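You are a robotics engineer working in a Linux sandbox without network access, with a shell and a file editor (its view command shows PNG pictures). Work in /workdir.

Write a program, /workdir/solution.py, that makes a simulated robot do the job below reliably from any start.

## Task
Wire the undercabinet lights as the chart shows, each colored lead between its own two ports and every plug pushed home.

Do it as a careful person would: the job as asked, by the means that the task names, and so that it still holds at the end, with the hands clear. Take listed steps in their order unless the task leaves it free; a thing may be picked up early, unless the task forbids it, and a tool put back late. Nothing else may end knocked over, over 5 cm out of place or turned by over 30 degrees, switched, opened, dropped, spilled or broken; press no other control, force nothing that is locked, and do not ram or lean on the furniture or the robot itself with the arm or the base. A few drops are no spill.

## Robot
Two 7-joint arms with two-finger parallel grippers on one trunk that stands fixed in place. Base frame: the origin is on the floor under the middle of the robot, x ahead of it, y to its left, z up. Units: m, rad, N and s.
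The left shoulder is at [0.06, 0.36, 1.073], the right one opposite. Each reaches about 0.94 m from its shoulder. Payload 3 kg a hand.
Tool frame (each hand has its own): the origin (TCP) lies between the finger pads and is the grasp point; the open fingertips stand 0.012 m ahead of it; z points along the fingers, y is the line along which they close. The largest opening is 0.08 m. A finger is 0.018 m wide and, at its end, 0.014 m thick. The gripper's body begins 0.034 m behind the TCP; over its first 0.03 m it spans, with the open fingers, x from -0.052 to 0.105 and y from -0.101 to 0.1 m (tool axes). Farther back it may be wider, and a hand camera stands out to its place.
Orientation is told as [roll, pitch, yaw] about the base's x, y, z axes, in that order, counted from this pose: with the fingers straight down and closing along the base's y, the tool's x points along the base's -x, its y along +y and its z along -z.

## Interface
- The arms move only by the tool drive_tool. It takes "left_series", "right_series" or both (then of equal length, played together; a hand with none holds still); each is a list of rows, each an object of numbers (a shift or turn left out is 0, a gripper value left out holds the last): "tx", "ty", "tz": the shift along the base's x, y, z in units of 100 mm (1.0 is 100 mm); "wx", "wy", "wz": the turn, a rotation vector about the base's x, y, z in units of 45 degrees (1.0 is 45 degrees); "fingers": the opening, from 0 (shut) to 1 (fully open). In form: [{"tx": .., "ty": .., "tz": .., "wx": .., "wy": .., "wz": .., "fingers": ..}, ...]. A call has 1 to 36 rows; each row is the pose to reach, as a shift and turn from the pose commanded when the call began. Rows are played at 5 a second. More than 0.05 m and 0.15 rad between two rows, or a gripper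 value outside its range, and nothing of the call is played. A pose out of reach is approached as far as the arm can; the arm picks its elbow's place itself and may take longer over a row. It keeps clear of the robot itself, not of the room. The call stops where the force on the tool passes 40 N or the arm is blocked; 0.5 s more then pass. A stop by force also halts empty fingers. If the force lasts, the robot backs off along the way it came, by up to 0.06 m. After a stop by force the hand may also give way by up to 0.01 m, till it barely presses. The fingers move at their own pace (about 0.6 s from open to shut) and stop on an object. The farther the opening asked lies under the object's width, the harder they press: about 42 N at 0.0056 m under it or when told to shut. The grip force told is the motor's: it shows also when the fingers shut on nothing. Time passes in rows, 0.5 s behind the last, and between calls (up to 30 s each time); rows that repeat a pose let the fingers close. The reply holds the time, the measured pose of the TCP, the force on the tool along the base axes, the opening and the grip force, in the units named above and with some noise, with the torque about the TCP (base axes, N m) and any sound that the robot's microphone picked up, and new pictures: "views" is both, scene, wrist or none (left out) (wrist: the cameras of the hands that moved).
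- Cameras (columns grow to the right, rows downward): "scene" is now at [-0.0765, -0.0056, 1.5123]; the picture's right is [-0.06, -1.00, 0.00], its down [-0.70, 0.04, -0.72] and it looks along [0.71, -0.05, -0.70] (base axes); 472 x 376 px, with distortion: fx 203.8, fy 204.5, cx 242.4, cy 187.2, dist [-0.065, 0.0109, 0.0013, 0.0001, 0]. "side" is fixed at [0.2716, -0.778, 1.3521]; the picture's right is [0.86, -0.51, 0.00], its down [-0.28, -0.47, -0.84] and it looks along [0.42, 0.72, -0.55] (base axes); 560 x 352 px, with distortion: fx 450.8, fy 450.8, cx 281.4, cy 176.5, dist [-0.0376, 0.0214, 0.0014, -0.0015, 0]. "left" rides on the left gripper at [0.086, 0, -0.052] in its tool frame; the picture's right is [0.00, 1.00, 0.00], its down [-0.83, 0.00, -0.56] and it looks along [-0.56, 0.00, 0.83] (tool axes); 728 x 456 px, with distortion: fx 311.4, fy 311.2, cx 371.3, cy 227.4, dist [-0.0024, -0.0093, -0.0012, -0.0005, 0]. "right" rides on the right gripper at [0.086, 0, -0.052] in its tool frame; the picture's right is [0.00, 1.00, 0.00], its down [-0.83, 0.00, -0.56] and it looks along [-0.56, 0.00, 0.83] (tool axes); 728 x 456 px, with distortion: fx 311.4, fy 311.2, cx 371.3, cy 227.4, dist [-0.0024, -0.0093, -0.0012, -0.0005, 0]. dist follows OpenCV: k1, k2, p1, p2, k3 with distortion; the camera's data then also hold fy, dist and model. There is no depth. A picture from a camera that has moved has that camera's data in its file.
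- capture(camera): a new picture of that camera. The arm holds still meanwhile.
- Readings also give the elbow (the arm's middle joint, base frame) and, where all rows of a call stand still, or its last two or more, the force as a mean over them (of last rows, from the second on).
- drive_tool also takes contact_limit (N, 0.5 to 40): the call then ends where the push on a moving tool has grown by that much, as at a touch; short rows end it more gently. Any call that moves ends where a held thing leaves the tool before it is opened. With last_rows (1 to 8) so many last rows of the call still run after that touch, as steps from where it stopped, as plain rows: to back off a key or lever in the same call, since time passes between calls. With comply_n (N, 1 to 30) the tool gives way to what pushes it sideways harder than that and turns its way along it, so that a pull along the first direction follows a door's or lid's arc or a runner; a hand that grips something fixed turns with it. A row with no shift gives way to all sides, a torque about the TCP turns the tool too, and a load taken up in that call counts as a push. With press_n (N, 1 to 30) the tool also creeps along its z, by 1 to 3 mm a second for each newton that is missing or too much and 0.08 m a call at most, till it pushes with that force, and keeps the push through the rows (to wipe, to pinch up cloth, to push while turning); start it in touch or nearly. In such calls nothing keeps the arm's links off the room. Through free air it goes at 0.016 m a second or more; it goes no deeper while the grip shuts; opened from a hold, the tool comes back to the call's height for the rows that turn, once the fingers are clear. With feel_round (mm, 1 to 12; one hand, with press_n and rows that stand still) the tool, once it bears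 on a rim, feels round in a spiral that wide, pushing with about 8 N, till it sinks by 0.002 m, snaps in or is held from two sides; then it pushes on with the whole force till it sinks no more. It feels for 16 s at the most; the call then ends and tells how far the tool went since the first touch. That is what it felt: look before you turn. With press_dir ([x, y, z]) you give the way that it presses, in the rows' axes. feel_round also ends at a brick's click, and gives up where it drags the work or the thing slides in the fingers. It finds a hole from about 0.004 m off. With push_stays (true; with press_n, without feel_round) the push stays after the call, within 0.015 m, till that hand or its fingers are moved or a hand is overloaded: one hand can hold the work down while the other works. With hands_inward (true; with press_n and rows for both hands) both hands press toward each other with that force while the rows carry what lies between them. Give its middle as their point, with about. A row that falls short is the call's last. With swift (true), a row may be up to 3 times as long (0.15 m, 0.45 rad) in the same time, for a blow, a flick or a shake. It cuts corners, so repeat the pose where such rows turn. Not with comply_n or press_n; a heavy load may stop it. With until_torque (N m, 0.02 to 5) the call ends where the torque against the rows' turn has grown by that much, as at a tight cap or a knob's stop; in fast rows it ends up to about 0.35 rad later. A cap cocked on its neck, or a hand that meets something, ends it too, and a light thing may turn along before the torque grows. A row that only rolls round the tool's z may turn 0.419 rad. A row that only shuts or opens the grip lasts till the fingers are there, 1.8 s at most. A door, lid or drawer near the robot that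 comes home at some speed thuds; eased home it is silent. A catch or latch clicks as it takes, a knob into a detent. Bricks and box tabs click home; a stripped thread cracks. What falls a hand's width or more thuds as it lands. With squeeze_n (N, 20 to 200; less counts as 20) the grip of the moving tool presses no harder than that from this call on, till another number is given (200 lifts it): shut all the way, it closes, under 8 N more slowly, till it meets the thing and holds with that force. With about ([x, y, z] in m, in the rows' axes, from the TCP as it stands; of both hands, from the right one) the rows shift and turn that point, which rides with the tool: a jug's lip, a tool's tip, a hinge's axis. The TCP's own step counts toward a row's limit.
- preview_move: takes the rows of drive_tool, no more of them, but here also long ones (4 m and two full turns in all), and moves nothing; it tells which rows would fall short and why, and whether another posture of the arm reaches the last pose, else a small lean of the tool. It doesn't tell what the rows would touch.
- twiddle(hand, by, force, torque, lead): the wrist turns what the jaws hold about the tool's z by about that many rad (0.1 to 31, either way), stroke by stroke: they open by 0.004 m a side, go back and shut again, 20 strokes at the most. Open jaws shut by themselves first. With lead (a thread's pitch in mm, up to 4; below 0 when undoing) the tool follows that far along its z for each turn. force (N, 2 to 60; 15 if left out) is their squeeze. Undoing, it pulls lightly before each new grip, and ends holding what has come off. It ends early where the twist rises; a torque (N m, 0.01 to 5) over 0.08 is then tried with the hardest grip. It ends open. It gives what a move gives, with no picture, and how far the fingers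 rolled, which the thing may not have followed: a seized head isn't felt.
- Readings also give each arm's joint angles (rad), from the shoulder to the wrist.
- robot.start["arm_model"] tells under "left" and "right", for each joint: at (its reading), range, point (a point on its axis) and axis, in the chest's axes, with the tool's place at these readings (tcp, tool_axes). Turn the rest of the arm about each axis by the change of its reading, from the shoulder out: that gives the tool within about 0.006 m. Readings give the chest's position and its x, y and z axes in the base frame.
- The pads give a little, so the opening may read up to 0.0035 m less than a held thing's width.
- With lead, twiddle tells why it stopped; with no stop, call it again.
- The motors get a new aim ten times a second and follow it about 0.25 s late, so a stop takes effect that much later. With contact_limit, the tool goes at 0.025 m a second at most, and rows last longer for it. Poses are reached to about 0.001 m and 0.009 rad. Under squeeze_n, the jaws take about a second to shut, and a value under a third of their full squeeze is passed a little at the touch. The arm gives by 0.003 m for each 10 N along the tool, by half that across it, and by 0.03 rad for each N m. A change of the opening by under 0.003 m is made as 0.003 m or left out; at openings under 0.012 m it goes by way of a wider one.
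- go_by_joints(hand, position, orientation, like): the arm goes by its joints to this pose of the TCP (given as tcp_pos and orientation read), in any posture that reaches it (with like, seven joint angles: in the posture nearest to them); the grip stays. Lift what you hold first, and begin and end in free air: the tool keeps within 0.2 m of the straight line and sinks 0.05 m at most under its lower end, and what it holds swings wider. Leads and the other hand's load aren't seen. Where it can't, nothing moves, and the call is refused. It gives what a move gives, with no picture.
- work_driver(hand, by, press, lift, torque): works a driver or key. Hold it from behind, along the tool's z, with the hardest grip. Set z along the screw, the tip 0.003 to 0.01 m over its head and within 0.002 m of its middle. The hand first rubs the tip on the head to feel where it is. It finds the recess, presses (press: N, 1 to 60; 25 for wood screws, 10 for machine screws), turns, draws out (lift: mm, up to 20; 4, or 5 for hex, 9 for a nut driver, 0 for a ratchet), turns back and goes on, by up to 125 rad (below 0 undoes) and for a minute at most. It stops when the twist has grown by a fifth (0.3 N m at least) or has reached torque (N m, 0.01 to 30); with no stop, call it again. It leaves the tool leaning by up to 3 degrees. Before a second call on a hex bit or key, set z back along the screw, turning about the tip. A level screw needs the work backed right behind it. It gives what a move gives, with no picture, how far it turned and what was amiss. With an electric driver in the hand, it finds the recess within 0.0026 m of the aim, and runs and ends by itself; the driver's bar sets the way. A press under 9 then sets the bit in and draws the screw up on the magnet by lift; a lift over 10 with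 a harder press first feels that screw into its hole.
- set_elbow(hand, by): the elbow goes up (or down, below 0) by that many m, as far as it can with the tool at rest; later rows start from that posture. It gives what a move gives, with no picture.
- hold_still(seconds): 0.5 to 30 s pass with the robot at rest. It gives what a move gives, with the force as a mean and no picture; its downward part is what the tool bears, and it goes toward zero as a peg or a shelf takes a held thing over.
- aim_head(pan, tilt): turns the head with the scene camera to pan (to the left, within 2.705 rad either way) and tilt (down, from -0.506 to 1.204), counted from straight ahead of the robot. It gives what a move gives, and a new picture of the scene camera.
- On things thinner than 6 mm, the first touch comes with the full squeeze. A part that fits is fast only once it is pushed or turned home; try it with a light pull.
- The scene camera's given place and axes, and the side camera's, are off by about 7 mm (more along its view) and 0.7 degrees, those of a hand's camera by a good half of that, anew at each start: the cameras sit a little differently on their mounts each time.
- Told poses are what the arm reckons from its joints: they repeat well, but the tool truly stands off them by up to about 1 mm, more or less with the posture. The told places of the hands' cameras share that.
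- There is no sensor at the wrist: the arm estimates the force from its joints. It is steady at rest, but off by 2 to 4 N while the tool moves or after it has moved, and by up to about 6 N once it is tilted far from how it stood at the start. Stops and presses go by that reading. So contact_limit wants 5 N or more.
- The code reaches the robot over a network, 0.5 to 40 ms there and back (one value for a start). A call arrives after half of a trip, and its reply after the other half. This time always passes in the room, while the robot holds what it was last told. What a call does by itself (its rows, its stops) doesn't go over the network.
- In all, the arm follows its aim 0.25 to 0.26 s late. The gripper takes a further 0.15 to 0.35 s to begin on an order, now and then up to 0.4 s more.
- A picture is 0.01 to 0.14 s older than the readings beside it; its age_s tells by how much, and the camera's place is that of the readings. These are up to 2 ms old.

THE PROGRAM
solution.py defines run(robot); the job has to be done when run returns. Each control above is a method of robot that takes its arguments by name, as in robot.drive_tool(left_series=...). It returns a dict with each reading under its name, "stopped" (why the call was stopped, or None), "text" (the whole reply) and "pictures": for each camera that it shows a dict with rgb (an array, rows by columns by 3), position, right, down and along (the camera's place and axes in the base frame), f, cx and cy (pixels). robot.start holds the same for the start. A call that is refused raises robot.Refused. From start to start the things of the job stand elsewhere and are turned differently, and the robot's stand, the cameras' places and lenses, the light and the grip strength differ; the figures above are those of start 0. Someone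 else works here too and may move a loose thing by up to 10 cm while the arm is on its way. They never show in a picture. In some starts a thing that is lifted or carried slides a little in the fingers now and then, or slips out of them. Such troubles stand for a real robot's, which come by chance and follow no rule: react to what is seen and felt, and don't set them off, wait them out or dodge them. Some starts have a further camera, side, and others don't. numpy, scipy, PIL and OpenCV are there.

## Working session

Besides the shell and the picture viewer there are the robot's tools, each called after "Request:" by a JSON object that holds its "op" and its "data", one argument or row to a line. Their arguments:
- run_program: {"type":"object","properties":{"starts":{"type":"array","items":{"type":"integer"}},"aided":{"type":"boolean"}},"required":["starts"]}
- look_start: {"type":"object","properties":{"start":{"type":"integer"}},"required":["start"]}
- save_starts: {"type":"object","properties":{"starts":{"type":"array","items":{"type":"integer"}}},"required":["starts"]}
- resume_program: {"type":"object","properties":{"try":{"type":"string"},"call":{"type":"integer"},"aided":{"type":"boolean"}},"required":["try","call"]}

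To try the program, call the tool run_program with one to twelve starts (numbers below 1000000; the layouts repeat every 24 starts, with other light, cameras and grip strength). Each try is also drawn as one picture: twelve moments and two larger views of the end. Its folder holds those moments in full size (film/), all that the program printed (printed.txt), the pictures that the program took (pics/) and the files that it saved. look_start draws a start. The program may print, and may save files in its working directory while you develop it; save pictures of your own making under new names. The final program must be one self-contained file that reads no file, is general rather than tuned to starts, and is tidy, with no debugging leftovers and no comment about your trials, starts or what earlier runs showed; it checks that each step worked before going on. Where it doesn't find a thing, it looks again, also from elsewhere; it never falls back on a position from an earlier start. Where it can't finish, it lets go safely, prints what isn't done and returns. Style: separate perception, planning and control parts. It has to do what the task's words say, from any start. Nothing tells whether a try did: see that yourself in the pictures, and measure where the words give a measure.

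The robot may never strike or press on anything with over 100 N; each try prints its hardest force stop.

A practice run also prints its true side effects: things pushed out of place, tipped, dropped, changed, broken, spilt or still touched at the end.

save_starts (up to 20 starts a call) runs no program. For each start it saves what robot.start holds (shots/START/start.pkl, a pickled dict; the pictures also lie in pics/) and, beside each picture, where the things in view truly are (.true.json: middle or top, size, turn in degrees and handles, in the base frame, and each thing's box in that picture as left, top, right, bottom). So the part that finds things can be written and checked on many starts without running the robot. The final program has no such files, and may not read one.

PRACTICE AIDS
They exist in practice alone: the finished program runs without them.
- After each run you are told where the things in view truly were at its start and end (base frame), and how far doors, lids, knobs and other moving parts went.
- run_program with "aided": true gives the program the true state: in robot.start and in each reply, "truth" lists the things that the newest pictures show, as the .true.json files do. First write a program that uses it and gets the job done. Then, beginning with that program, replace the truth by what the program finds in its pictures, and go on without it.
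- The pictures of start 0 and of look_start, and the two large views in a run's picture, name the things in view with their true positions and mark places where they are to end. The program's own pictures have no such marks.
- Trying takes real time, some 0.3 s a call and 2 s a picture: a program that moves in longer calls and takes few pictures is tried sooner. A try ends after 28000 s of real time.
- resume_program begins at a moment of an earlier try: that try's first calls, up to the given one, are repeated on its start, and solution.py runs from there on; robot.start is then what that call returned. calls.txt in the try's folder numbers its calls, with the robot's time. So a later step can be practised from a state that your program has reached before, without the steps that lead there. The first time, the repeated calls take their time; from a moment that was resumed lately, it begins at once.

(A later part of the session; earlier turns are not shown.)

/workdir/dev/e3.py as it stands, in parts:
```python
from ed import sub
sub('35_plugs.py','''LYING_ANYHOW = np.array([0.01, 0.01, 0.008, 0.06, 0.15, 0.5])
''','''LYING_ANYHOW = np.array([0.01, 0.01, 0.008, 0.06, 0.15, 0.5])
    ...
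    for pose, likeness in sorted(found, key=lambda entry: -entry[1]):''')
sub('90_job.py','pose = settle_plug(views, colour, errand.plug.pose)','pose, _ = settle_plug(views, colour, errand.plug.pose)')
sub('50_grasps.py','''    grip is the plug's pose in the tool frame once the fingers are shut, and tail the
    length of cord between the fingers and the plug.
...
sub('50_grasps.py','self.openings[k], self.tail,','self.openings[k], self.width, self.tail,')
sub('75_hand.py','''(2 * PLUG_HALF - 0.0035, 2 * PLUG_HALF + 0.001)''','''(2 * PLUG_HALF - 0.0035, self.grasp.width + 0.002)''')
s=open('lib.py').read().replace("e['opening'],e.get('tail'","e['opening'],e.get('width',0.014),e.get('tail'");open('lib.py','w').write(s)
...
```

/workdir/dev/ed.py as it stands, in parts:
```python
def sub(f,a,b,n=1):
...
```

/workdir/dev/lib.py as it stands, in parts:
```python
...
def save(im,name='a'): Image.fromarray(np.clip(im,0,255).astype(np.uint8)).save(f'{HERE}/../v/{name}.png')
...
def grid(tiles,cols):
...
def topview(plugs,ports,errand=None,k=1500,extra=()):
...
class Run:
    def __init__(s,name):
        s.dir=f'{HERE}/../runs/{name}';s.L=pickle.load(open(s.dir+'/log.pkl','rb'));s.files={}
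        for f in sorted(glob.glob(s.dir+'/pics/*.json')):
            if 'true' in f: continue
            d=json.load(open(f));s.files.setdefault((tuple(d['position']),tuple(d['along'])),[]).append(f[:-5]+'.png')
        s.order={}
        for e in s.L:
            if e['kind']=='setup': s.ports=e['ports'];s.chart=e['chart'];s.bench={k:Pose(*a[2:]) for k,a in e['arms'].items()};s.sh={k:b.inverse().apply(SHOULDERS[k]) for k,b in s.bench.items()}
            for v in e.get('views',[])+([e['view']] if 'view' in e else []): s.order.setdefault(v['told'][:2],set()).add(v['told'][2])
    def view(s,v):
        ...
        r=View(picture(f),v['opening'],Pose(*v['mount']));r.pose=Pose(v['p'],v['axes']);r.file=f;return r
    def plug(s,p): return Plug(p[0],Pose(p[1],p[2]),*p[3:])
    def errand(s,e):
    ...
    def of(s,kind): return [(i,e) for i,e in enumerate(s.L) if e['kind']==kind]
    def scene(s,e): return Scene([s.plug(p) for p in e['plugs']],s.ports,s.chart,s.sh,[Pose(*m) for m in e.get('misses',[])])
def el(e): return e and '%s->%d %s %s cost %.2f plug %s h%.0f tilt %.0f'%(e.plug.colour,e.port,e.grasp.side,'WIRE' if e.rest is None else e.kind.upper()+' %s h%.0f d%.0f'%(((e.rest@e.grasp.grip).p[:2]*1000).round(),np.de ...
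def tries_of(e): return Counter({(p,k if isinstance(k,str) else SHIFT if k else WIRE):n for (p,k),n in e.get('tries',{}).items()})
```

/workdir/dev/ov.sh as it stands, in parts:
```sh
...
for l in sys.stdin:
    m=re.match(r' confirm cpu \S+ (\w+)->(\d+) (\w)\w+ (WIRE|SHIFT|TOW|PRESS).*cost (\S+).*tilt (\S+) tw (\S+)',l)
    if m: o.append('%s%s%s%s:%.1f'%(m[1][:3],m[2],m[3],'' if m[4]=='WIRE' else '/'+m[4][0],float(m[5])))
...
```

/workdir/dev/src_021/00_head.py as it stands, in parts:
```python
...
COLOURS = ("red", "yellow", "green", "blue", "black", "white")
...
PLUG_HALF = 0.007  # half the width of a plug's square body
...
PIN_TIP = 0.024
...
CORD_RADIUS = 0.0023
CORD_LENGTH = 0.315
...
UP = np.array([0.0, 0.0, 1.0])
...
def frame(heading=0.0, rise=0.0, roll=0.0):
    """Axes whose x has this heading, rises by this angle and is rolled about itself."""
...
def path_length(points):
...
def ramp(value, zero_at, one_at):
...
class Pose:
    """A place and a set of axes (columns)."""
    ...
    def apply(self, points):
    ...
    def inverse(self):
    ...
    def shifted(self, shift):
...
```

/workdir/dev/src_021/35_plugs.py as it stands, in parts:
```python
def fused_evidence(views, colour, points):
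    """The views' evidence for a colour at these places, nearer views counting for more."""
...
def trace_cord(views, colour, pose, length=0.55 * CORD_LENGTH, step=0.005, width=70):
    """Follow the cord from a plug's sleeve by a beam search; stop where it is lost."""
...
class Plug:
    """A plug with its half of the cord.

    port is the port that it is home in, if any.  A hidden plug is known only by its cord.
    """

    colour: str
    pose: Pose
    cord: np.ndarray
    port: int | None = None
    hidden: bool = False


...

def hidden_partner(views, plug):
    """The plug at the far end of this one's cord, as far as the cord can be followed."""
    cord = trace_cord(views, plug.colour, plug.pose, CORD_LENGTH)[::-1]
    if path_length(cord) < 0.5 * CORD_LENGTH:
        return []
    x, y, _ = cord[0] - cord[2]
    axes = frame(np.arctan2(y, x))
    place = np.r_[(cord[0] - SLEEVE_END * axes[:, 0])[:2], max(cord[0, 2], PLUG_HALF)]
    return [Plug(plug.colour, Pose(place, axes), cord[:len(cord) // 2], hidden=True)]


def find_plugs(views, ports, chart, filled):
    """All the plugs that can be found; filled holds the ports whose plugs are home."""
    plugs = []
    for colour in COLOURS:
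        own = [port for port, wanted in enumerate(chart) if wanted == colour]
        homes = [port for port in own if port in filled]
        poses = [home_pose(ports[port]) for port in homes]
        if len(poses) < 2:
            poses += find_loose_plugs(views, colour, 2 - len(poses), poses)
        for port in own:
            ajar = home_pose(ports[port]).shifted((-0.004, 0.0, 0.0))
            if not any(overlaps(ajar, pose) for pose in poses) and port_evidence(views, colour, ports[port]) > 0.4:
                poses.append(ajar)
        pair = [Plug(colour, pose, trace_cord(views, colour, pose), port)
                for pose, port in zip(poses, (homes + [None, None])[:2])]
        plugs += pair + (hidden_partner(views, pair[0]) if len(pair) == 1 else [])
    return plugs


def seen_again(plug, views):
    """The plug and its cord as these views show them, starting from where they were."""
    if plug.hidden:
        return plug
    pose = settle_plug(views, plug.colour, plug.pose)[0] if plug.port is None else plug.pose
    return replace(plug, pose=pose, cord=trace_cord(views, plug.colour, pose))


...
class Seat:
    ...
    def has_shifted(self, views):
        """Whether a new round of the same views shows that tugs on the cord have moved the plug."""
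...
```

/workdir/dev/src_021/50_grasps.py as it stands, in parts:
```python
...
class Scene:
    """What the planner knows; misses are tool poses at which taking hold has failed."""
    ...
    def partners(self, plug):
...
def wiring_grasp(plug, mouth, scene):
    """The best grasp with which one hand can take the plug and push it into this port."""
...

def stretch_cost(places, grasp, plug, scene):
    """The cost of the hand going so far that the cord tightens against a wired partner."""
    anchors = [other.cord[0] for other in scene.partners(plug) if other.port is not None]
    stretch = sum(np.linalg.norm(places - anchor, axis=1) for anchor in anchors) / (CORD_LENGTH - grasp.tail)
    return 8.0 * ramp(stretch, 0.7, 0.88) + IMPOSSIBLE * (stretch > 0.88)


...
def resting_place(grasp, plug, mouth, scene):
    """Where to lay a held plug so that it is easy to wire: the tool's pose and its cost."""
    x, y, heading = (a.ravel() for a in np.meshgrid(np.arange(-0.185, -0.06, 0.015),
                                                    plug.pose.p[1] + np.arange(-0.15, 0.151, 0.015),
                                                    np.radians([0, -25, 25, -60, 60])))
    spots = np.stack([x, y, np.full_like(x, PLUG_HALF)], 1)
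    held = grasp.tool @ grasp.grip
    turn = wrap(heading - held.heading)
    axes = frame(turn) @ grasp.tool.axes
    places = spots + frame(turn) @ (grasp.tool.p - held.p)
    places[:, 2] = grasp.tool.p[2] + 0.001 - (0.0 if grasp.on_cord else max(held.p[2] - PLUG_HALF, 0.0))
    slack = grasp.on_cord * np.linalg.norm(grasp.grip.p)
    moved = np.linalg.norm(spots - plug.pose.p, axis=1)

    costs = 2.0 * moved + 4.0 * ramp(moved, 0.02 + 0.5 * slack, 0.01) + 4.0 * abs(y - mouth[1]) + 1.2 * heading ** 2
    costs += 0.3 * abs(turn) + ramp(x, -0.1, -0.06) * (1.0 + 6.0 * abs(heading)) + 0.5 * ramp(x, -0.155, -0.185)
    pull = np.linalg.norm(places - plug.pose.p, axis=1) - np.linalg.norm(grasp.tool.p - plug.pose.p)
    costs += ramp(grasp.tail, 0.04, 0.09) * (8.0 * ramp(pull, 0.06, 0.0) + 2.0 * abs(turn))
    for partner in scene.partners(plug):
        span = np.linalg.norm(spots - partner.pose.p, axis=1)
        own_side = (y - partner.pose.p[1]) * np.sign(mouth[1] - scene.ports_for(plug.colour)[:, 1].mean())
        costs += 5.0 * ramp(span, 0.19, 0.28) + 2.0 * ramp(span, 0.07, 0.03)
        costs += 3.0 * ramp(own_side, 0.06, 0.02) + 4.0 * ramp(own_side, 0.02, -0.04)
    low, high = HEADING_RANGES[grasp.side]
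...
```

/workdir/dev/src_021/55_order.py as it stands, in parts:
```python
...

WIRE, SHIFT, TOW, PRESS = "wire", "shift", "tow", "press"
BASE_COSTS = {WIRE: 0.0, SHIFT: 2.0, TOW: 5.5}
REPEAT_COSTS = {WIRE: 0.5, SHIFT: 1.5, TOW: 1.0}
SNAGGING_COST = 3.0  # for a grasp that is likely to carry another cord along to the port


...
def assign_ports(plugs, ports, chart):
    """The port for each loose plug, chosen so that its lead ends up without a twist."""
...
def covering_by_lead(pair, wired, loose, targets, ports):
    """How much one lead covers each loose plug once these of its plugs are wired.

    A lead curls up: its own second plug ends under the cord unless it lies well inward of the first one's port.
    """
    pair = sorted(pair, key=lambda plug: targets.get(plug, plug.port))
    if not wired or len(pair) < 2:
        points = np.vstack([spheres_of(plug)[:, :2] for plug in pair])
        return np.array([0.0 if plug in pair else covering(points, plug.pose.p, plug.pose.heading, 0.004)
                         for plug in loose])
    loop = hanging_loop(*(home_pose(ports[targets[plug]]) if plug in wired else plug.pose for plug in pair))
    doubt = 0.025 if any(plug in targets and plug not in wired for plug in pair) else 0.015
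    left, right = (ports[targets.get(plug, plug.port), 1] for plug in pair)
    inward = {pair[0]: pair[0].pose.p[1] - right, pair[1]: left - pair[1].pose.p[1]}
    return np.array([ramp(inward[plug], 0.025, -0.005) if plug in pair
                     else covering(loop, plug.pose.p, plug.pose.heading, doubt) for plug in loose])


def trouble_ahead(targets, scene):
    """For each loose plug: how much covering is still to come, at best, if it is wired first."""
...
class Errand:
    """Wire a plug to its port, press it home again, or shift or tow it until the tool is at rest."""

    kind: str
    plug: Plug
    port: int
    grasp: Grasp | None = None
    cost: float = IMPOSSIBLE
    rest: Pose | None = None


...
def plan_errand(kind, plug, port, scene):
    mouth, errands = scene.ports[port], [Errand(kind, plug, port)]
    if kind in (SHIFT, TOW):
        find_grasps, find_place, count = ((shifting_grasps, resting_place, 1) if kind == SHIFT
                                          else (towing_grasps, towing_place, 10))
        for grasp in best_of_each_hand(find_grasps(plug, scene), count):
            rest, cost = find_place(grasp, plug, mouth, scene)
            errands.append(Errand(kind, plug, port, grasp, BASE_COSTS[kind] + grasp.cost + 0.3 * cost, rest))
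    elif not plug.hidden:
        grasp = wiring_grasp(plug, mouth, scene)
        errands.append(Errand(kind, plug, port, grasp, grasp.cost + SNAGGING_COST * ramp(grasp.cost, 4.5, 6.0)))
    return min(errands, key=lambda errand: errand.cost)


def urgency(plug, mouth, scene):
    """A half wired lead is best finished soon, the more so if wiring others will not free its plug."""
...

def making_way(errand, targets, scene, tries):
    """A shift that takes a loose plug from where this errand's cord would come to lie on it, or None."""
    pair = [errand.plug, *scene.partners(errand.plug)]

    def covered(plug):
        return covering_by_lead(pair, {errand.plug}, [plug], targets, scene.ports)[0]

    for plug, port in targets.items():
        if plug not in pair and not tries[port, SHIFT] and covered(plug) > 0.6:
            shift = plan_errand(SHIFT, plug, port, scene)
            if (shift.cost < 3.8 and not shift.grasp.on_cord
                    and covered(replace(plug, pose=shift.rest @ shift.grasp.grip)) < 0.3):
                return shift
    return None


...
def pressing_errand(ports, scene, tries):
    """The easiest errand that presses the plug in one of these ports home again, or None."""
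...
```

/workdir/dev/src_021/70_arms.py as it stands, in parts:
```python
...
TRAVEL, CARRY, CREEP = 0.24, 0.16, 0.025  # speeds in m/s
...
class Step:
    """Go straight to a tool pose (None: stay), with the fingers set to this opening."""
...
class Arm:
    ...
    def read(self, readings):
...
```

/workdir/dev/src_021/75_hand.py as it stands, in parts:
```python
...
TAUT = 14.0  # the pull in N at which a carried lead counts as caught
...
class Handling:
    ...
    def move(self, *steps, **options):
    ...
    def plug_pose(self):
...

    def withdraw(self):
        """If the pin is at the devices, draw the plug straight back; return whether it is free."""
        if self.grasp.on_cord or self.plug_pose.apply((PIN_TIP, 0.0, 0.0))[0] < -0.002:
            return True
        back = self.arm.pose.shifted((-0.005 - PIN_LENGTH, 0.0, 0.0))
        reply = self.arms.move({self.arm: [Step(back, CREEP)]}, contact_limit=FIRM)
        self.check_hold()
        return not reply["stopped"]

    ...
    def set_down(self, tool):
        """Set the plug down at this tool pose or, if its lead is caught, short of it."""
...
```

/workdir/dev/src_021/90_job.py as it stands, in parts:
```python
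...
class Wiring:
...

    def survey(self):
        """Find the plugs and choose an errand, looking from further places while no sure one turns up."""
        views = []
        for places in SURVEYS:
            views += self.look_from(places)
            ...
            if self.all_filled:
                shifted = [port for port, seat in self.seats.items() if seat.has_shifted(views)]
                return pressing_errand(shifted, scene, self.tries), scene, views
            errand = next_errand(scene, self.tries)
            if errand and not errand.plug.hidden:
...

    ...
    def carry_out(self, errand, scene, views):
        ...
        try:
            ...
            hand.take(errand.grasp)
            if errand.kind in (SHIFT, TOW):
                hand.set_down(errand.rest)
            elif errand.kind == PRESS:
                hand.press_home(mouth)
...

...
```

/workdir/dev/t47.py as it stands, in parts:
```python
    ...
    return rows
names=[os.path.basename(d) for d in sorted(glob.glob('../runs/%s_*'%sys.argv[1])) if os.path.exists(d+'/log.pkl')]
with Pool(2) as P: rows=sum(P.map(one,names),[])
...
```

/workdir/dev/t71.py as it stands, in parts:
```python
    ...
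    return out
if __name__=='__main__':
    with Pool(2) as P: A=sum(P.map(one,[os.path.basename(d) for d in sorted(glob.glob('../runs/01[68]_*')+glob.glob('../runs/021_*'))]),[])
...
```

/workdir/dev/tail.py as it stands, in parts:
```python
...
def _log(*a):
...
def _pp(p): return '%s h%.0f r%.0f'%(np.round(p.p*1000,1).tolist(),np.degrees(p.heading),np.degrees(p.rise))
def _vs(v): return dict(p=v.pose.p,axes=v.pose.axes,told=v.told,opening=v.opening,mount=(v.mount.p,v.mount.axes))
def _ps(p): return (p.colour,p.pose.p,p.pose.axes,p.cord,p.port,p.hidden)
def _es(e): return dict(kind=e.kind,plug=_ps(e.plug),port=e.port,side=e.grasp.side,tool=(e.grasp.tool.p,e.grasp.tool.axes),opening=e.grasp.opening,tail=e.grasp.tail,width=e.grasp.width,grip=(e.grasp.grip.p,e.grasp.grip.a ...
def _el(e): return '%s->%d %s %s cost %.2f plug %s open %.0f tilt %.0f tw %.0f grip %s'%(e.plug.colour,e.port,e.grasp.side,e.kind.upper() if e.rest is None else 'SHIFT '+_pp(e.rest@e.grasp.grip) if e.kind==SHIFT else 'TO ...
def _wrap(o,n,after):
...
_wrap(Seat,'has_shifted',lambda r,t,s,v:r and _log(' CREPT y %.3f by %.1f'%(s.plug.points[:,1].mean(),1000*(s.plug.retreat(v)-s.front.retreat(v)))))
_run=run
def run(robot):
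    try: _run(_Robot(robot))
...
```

```bash
cd /workdir/dev; cat > /tmp/e61.py <<'EOF'
from ed import sub
# ---- perception
sub('35_plugs.py','''    port is the port that it is home in, if any.  A hidden plug is known only by its cord.
    """

    colour: str
    pose: Pose
    cord: np.ndarray
    port: int | None = None
    hidden: bool = False
''','''    gaps are the points of the cord that something covers, and port is the port that the
    plug is home in, if any.  A hidden plug is known only by its cord.
    """

    colour: str
    pose: Pose
    cord: np.ndarray
    gaps: np.ndarray
    port: int | None = None
    hidden: bool = False


def plug_with_cord(views, colour, pose, port):
    cord = trace_cord(views, colour, pose)
    return Plug(colour, pose, cord, cord[fused_evidence(views, colour, cord) < 0.25], port)
''')
sub('35_plugs.py','''    if path_length(cord) < 0.5 * CORD_LENGTH:
        return []
''','''    lost_early = path_length(cord) < 0.5 * CORD_LENGTH
    if lost_early and plug.port is None:
        return []
''')
sub('35_plugs.py','''    return [Plug(plug.colour, Pose(place, axes), cord[:len(cord) // 2], hidden=True)]''',
'''    return [Plug(plug.colour, Pose(place, axes), cord[:1 if lost_early else len(cord) // 2], cord[:0], hidden=True)]''')
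sub('35_plugs.py','''        pair = [Plug(colour, pose, trace_cord(views, colour, pose), port)
                for pose, port in zip(poses, (homes + [None, None])[:2])]
''','''        pair = [plug_with_cord(views, colour, pose, port) for pose, port in zip(poses, (homes + [None, None])[:2])]
''')
sub('35_plugs.py','''    return replace(plug, pose=pose, cord=trace_cord(views, plug.colour, pose))''','''    return plug_with_cord(views, plug.colour, pose, plug.port)''')
sub('35_plugs.py','''def hidden_partner(''','''def pinches_cord(views, colour, mouth):
    """Whether the cord of another, brightly coloured lead comes out from between this plug and its device."""
    rim = mouth + frame(roll=np.linspace(-2.2, 2.2, 23)) @ (-0.002, 0.0, PLUG_HALF + CORD_RADIUS)
    return any(fused_evidence(views, other, rim).max() > 0.55 for other in set(COLOURS) - {colour, "black", "white"})


def hidden_partner(''')
# ---- grasps
sub('50_grasps.py','''def stretch_cost(''','''def unplugging_grasps(plug, scene):
    return [wiring_grasp(plug, scene.ports[plug.port], scene)]


def depth_under_cords(plug, scene):
    """How far a plug has to be drawn back to get its nose from under the cords that cross it."""
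    cords = np.vstack([other.cord[12 if other is plug else 0:] for other in scene.plugs])
    x, y, _ = plug.pose.inverse().apply(cords).T
    crossing = (abs(y) < 0.008) & (x > 0.0) & (x < PIN_TIP + 0.004)
    return (PIN_TIP + 0.007 - x[crossing]).max(initial=0.0)


def stretch_cost(''')
sub('50_grasps.py','''    """Where to lay a held plug so that it is easy to wire: the tool's pose and its cost."""
''','''    """Where to lay a held plug so that it is easy to wire: the tool's pose and its cost.

    A plug that comes out of its port goes next to its partner, which takes their cord off other leads.
    """
''')
sub('50_grasps.py','''    costs = 2.0 * moved + 4.0 * ramp(moved, 0.02 + 0.5 * slack, 0.01) + 4.0 * abs(y - mouth[1]) + 1.2 * heading ** 2
''','''    goal = mouth if plug.port is None else scene.partners(plug)[0].pose.p

    costs = 2.0 * moved + 4.0 * ramp(moved, 0.02 + 0.5 * slack, 0.01) + 4.0 * abs(y - goal[1]) + 1.2 * heading ** 2
''')
sub('50_grasps.py','''plug.pose.p, axis=1)

    goal =''','''plug.pose.p, axis=1)
    goal =''')
# ---- order
s=open('/workdir/dev/src/55_order.py').read()
s=s.replace('''WIRE, SHIFT, TOW, PRESS = "wire", "shift", "tow", "press"
BASE_COSTS = {WIRE: 0.0, SHIFT: 2.0, TOW: 5.5}
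REPEAT_COSTS = {WIRE: 0.5, SHIFT: 1.5, TOW: 1.0}
SNAGGING_COST = 3.0  # for a grasp that is likely to carry another cord along to the port
''','''WIRE, PRESS, SHIFT, TOW, UNPLUG = "wire", "press", "shift", "tow", "unplug"
BASE_COSTS = {WIRE: 0.0, SHIFT: 2.0, TOW: 5.5, UNPLUG: 11.0}
REPEAT_COSTS = {WIRE: 0.5, SHIFT: 1.5, TOW: 1.0}
SNAGGING_COST = 3.0  # for a grasp that is likely to carry another cord along to the port
DRAGGING_COST = 4.0  # for a move that is likely to drag the loose plug of another lead along
HOPELESS = 100.0

# For the errands that lay a plug down: how to find grasps, how many of each hand's to weigh, and how to find a place.
MOVES = {SHIFT: (shifting_grasps, 1, resting_place), TOW: (towing_grasps, 10, towing_place),
         UNPLUG: (unplugging_grasps, 1, resting_place)}
''')
s=s.replace("ramp(inward[plug], 0.025, -0.005)","ramp(inward[plug], 0.03, 0.01)")
s=s.replace('''    """Wire a plug to its port, press it home again, or shift or tow it until the tool is at rest."""''',
'''    """Wire a plug or press it home again; or shift, tow or unplug it, to let go with the tool at rest."""''')
s=s.replace('''    if kind in (SHIFT, TOW):
        find_grasps, find_place, count = ((shifting_grasps, resting_place, 1) if kind == SHIFT
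                                          else (towing_grasps, towing_place, 10))
''','''    if kind in MOVES:
        find_grasps, count, find_place = MOVES[kind]
''')
s=s[:s.index('def making_way')]+'''def drags_another(plug, mouth, scene):
    """Whether the plug's way to its port leads over a loose plug whose cord lies on its own."""
    travel = mouth[1] - plug.pose.p[1]
    return any(0.0 < (other.pose.p[1] - plug.pose.p[1]) * np.sign(travel) < abs(travel) + 0.02
               and (np.linalg.norm(plug.gaps[:, None, :2] - other.cord[:, :2], axis=-1) < 0.007).any()
               for other in scene.plugs if other.port is None and other.colour != plug.colour)


def hindrances(plug, scene):
    """The wired plugs whose cords may hold a loose plug down or back, each with a cost for the doubt."""
    distances = {other: np.linalg.norm(other.cord[:, :2] - plug.pose.p[:2], axis=1).min()
                 for other in scene.plugs if other.port is not None}
    return {other: 1.5 if other.colour == plug.colour else 30.0 * distance
            for other, distance in distances.items() if distance < 0.03 or other.colour == plug.colour}


def making_way(errand, targets, scene, tries):
    """A shift that takes a loose plug from where this errand's cord would come to lie on it, or None."""

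    def covered(plug, pose):
        moved = replace(plug, pose=pose)
        pair = [errand.plug] + [moved if other is plug else other for other in scene.partners(errand.plug)]
        return covering_by_lead(pair, {errand.plug}, [moved], {**targets, moved: targets[plug]}, scene.ports)[0]

    for plug, port in targets.items():
        if plug is not errand.plug and not tries[port, SHIFT] and covered(plug, plug.pose) > 0.6:
            shift = plan_errand(SHIFT, plug, port, scene)
            if (shift.cost < 3.8 and not shift.grasp.on_cord and covered(plug, shift.rest @ shift.grasp.grip) < 0.3
                    and not drags_another(plug, scene.ports[port], scene)):
                return shift
    return None


def options(targets, scene, tries):
    """The errands to weigh: their kind, plug and port, and what speaks against doing each now.

    The more errands a plug has taken, the sooner a hindering lead is unplugged; that one then waits its turn.
    """
    ahead = trouble_ahead(targets, scene)
    unplugged = sum(count for (_, kind), count in tries.items() if kind == UNPLUG)
    for plug, port in targets.items():
        mouth = scene.ports[port]
        wait = (2.5 * (ahead[plug] - min(ahead.values())) + (4.0 if plug.hidden else -urgency(plug, mouth, scene))
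                + DRAGGING_COST * drags_another(plug, mouth, scene) + 20.0 * tries[port, UNPLUG])
        for kind, repeat_cost in REPEAT_COSTS.items():
            yield kind, plug, port, wait + repeat_cost * tries[port, kind]
        spent = sum(tries[port, kind] for kind in REPEAT_COSTS)
        for other, doubt in hindrances(plug, scene).items():
            yield UNPLUG, other, other.port, wait + doubt + 4.0 * unplugged - spent


def next_errand(scene, tries):
    """The most promising errand, or None; tries counts earlier errands by port and kind."""
    targets = assign_ports(scene.plugs, scene.ports, scene.chart)
    best, least = None, HOPELESS
    for kind, plug, port, burden in sorted(options(targets, scene, tries), key=lambda option: BASE_COSTS[option[0]]):
        if burden + BASE_COSTS[kind] < least:
            errand = plan_errand(kind, plug, port, scene)
            if errand.cost + burden < least:
                best, least = errand, errand.cost + burden
    if best and best.kind == WIRE:
        return making_way(best, targets, scene, tries) or best
    return best


def mending_errand(needs, scene, tries):
    """The easiest errand for a wired plug, or None; needs tells the kind that each faulty port needs."""
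    errands = [plan_errand(needs[plug.port], plug, plug.port, scene)
               for plug in scene.plugs if plug.port in needs and tries[plug.port, needs[plug.port]] < 2]
    return min((errand for errand in errands if errand.cost < HOPELESS), key=lambda errand: errand.cost, default=None)


'''
open('/workdir/dev/src/55_order.py','w').write(s)
# ---- hand
sub('75_hand.py','''    def withdraw(self):
''','''    def slip_out(self, distance):
        """Draw the plug back this far along the bench, but not toward the devices."""
        shift = 0.001 * UP - distance * frame(self.plug_pose.heading)[:, 0]
        if distance > 0.0 and shift[0] < 0.002 and not self.grasp.on_cord:
            self.move(Step(self.arm.pose.shifted(shift), CREEP), contact_limit=TAUT)

    def withdraw(self):
''')
# ---- job
sub('90_job.py','''                shifted = [port for port, seat in self.seats.items() if seat.has_shifted(views)]
                return pressing_errand(shifted, scene, self.tries), scene, views
''','''                return mending_errand(self.faults(views), scene, self.tries), scene, views
''')
sub('90_job.py','''    def survey(self):
''','''    def faults(self, views):
        """The kind of errand for each port whose plug has crept out or pinches a cord."""
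        crept = {port: PRESS for port, seat in self.seats.items() if seat.has_shifted(views)}
        return crept | {port: UNPLUG for port in self.filled if pinches_cord(views, self.chart[port], self.ports[port])}

    def survey(self):
''')
sub('90_job.py','''            if errand.kind in (SHIFT, TOW):
                hand.set_down(errand.rest)
''','''            if errand.plug.port is None:
                hand.slip_out(depth_under_cords(errand.plug, scene))
            if errand.kind in MOVES:
                self.filled.discard(errand.port)
                hand.set_down(errand.rest)
''')
t=open('/workdir/dev/tail.py').read()
t=t.replace("p.cord,p.port,p.hidden)","p.cord,p.port,p.hidden,p.gaps)")
t=t.replace("else 'SHIFT '+_pp(e.rest@e.grasp.grip) if e.kind==SHIFT else","else e.kind.upper()+' '+_pp(e.rest@e.grasp.grip) if e.kind!=TOW else")
t=t.replace("_run=run\n","_wrap(Handling,'slip_out',lambda r,t,h,d:d>0 and not h.grasp.on_cord and _log(' SLIP %.0f'%(1000*d)))\n_wrap(globals(),'pinches_cord',lambda r,t,v,c,m:r and _log(' PINCH',c))\n_run=run\n")
open('/workdir/dev/tail.py','w').write(t)
t=open('/workdir/dev/lib.py').read()
t=t.replace("def plug(s,p): return Plug(p[0],Pose(p[1],p[2]),*p[3:])","def plug(s,p,V=None): return Plug(p[0],Pose(p[1],p[2]),p[3],p[6] if len(p)>6 else p[3][fused_evidence(V,p[0],p[3])<0.25] if V and not p[5] else p[3][:0],*p[4:6])")
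t=t.replace("def scene(s,e): return Scene([s.plug(p) for","def scene(s,e,V=None): return Scene([s.plug(p,V) for")
open('/workdir/dev/lib.py','w').write(t)
EOF
PYTHONPATH=. python /tmp/e61.py && ./build.sh; sed -i 's/(WIRE|SHIFT|TOW|PRESS)/(WIRE|SHIFT|TOW|PRESS|UNPLUG)/' ov.sh
cat > t72.py <<'EOF'
from lib import *
from multiprocessing import Pool
def one(name):
    R=Run(name);S=R.of('survey');rows=[]
    for n,(i,e) in enumerate(S):
        E=e['errand']
        if not E or E['kind']==PRESS: continue
        sc=R.scene(e,[R.view(v) for v in e['views']]);old=R.errand(E);t=time.process_time()
        new=next_errand(sc,tries_of(e));t=time.process_time()-t
        if new and new.kind==old.kind and new.port==old.port: rows.append((None,t));continue
        lab='%s:%d'%(name[:3]+name[-4:],n);tiles=[]
        for x in (old,new):
            tv=topview(sc.plugs,R.ports,x,1200);c=np.clip(int((0.5-x.plug.pose.p[1])*1200),260,940)
            tv=cv2.resize(tv[:340,c-260:c+260],(214,140),interpolation=cv2.INTER_AREA);cv2.putText(tv,lab+' '+x.kind,(5,134),0,0.45,(255,255,255),1);tiles.append(tv)
        f=lambda x:'%s%d/%s%s:%.1f'%(x.plug.colour[:3],x.port,x.kind[0],'c' if x.grasp.on_cord else '',x.cost)
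        rows.append(('%s %s > %s'%(lab,f(old),f(new)),np.hstack(tiles)))
    return rows
if __name__=='__main__':
    names=[os.path.basename(d) for d in sorted(glob.glob('../runs/%s_*'%sys.argv[1])) if os.path.exists(d+'/log.pkl')]
    with Pool(2) as P: rows=sum(P.map(one,names),[])
    print(len(rows),'errands; cpu max',max(r[1] for r in rows if not r[0]));rows=[r for r in rows if r[0]]
    print(' | '.join(r[0] for r in rows))
    save(grid([r[1] for r in rows][:30],3))
EOF
time python t72.py '01[68]'
```

```text
2003 solution.py
372 errands; cpu max 0.6324441480000047
0163000:10 whi9/w:0.6 > whi10/w:1.4 | 0163001:12 red0/w:0.4 > yel1/w:0.8 | 0163002:12 yel3/w:0.3 > red2/w:0.5 | 0163009:4 blu5/w:0.4 > gre11/w:0.9 | 0163012:2 gre8/w:0.4 > blu7/w:0.4 | 0163015:3 yel1/s:3.4 > yel1/w:0.5 | 0163015:11 bla6/w:0.4 > blu5/s:2.4 | 0163017:1 blu5/w:0.4 > blu5/s:2.4 | 0163017:11 yel3/w:1.0 > yel1/w:0.4 | 0163017:13 red0/w:0.4 > yel1/sc:3.1 | 0163020:0 yel3/w:1.0 > gre8/w:0.3 | 0163020:1 yel1/w:1.4 > gre8/w:0.3 | 0163020:4 bla6/w:1.1 > gre8/w:0.3 | 0163020:7 whi9/w:0.3 > gre8/w:0.3 | 0163022:0 whi9/w:0.4 > blu7/w:0.3 | 0163022:4 bla6/w:0.4 > blu7/w:0.4 | 0163023:3 yel3/w:0.3 > bla4/w:0.9 | 0163023:5 blu5/w:0.5 > bla4/w:0.9 | 0183003:3 red2/w:0.5 > red0/s:2.8 | 0183005:4 gre8/w:0.4 > whi10/w:0.3 | 0183005:5 yel3/w:0.4 > blu5/s:2.7 | 0183005:6 yel1/s:2.9 > yel1/w:0.3 | 0183005:10 bla6/w:0.6 > blu5/s:2.7 | 0183005:16 whi10/w:10.3 > gre8/u:11.9 | 0183006:0 yel3/w:0.4 > whi10/w:0.3 | 0183006:1 red0/s:2.2 > yel1/w:0.3 | 0183006:13 blu5/w:0.4 > blu7/w:0.4 | 0183007:5 blu5/w:0.3 > blu7/s:2.5 | 0183007:8 yel1/s:3.5 > yel1/w:0.9 | 0183008:0 whi10/w:0.3 > yel1/w:0.3 | 0183008:2 red2/w:0.3 > red0/w:0.3 | 0183008:4 red0/s:2.8 > yel1/w:0.4 | 0183010:12 yel1/w:0.8 > yel1/s:2.8 | 0183011:2 bla6/w:0.3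 > red2/w:0.4 | 0183013:0 whi9/w:0.4 > bla4/w:0.6 | 0183013:9 red2/w:1.5 > yel3/sc:3.0 | 0183014:2 bla4/w:0.5 > gre8/w:1.1 | 0183016:1 bla6/w:0.3 > bla6/s:2.3 | 0183018:3 yel1/s:3.6 > yel1/w:1.1 | 0183018:6 bla6/w:1.0 > blu5/w:0.3 | 0183021:4 red2/w:0.3 > red0/s:2.3
real	1m2.744s
user	1m50.818s
sys	0m8.895s
```

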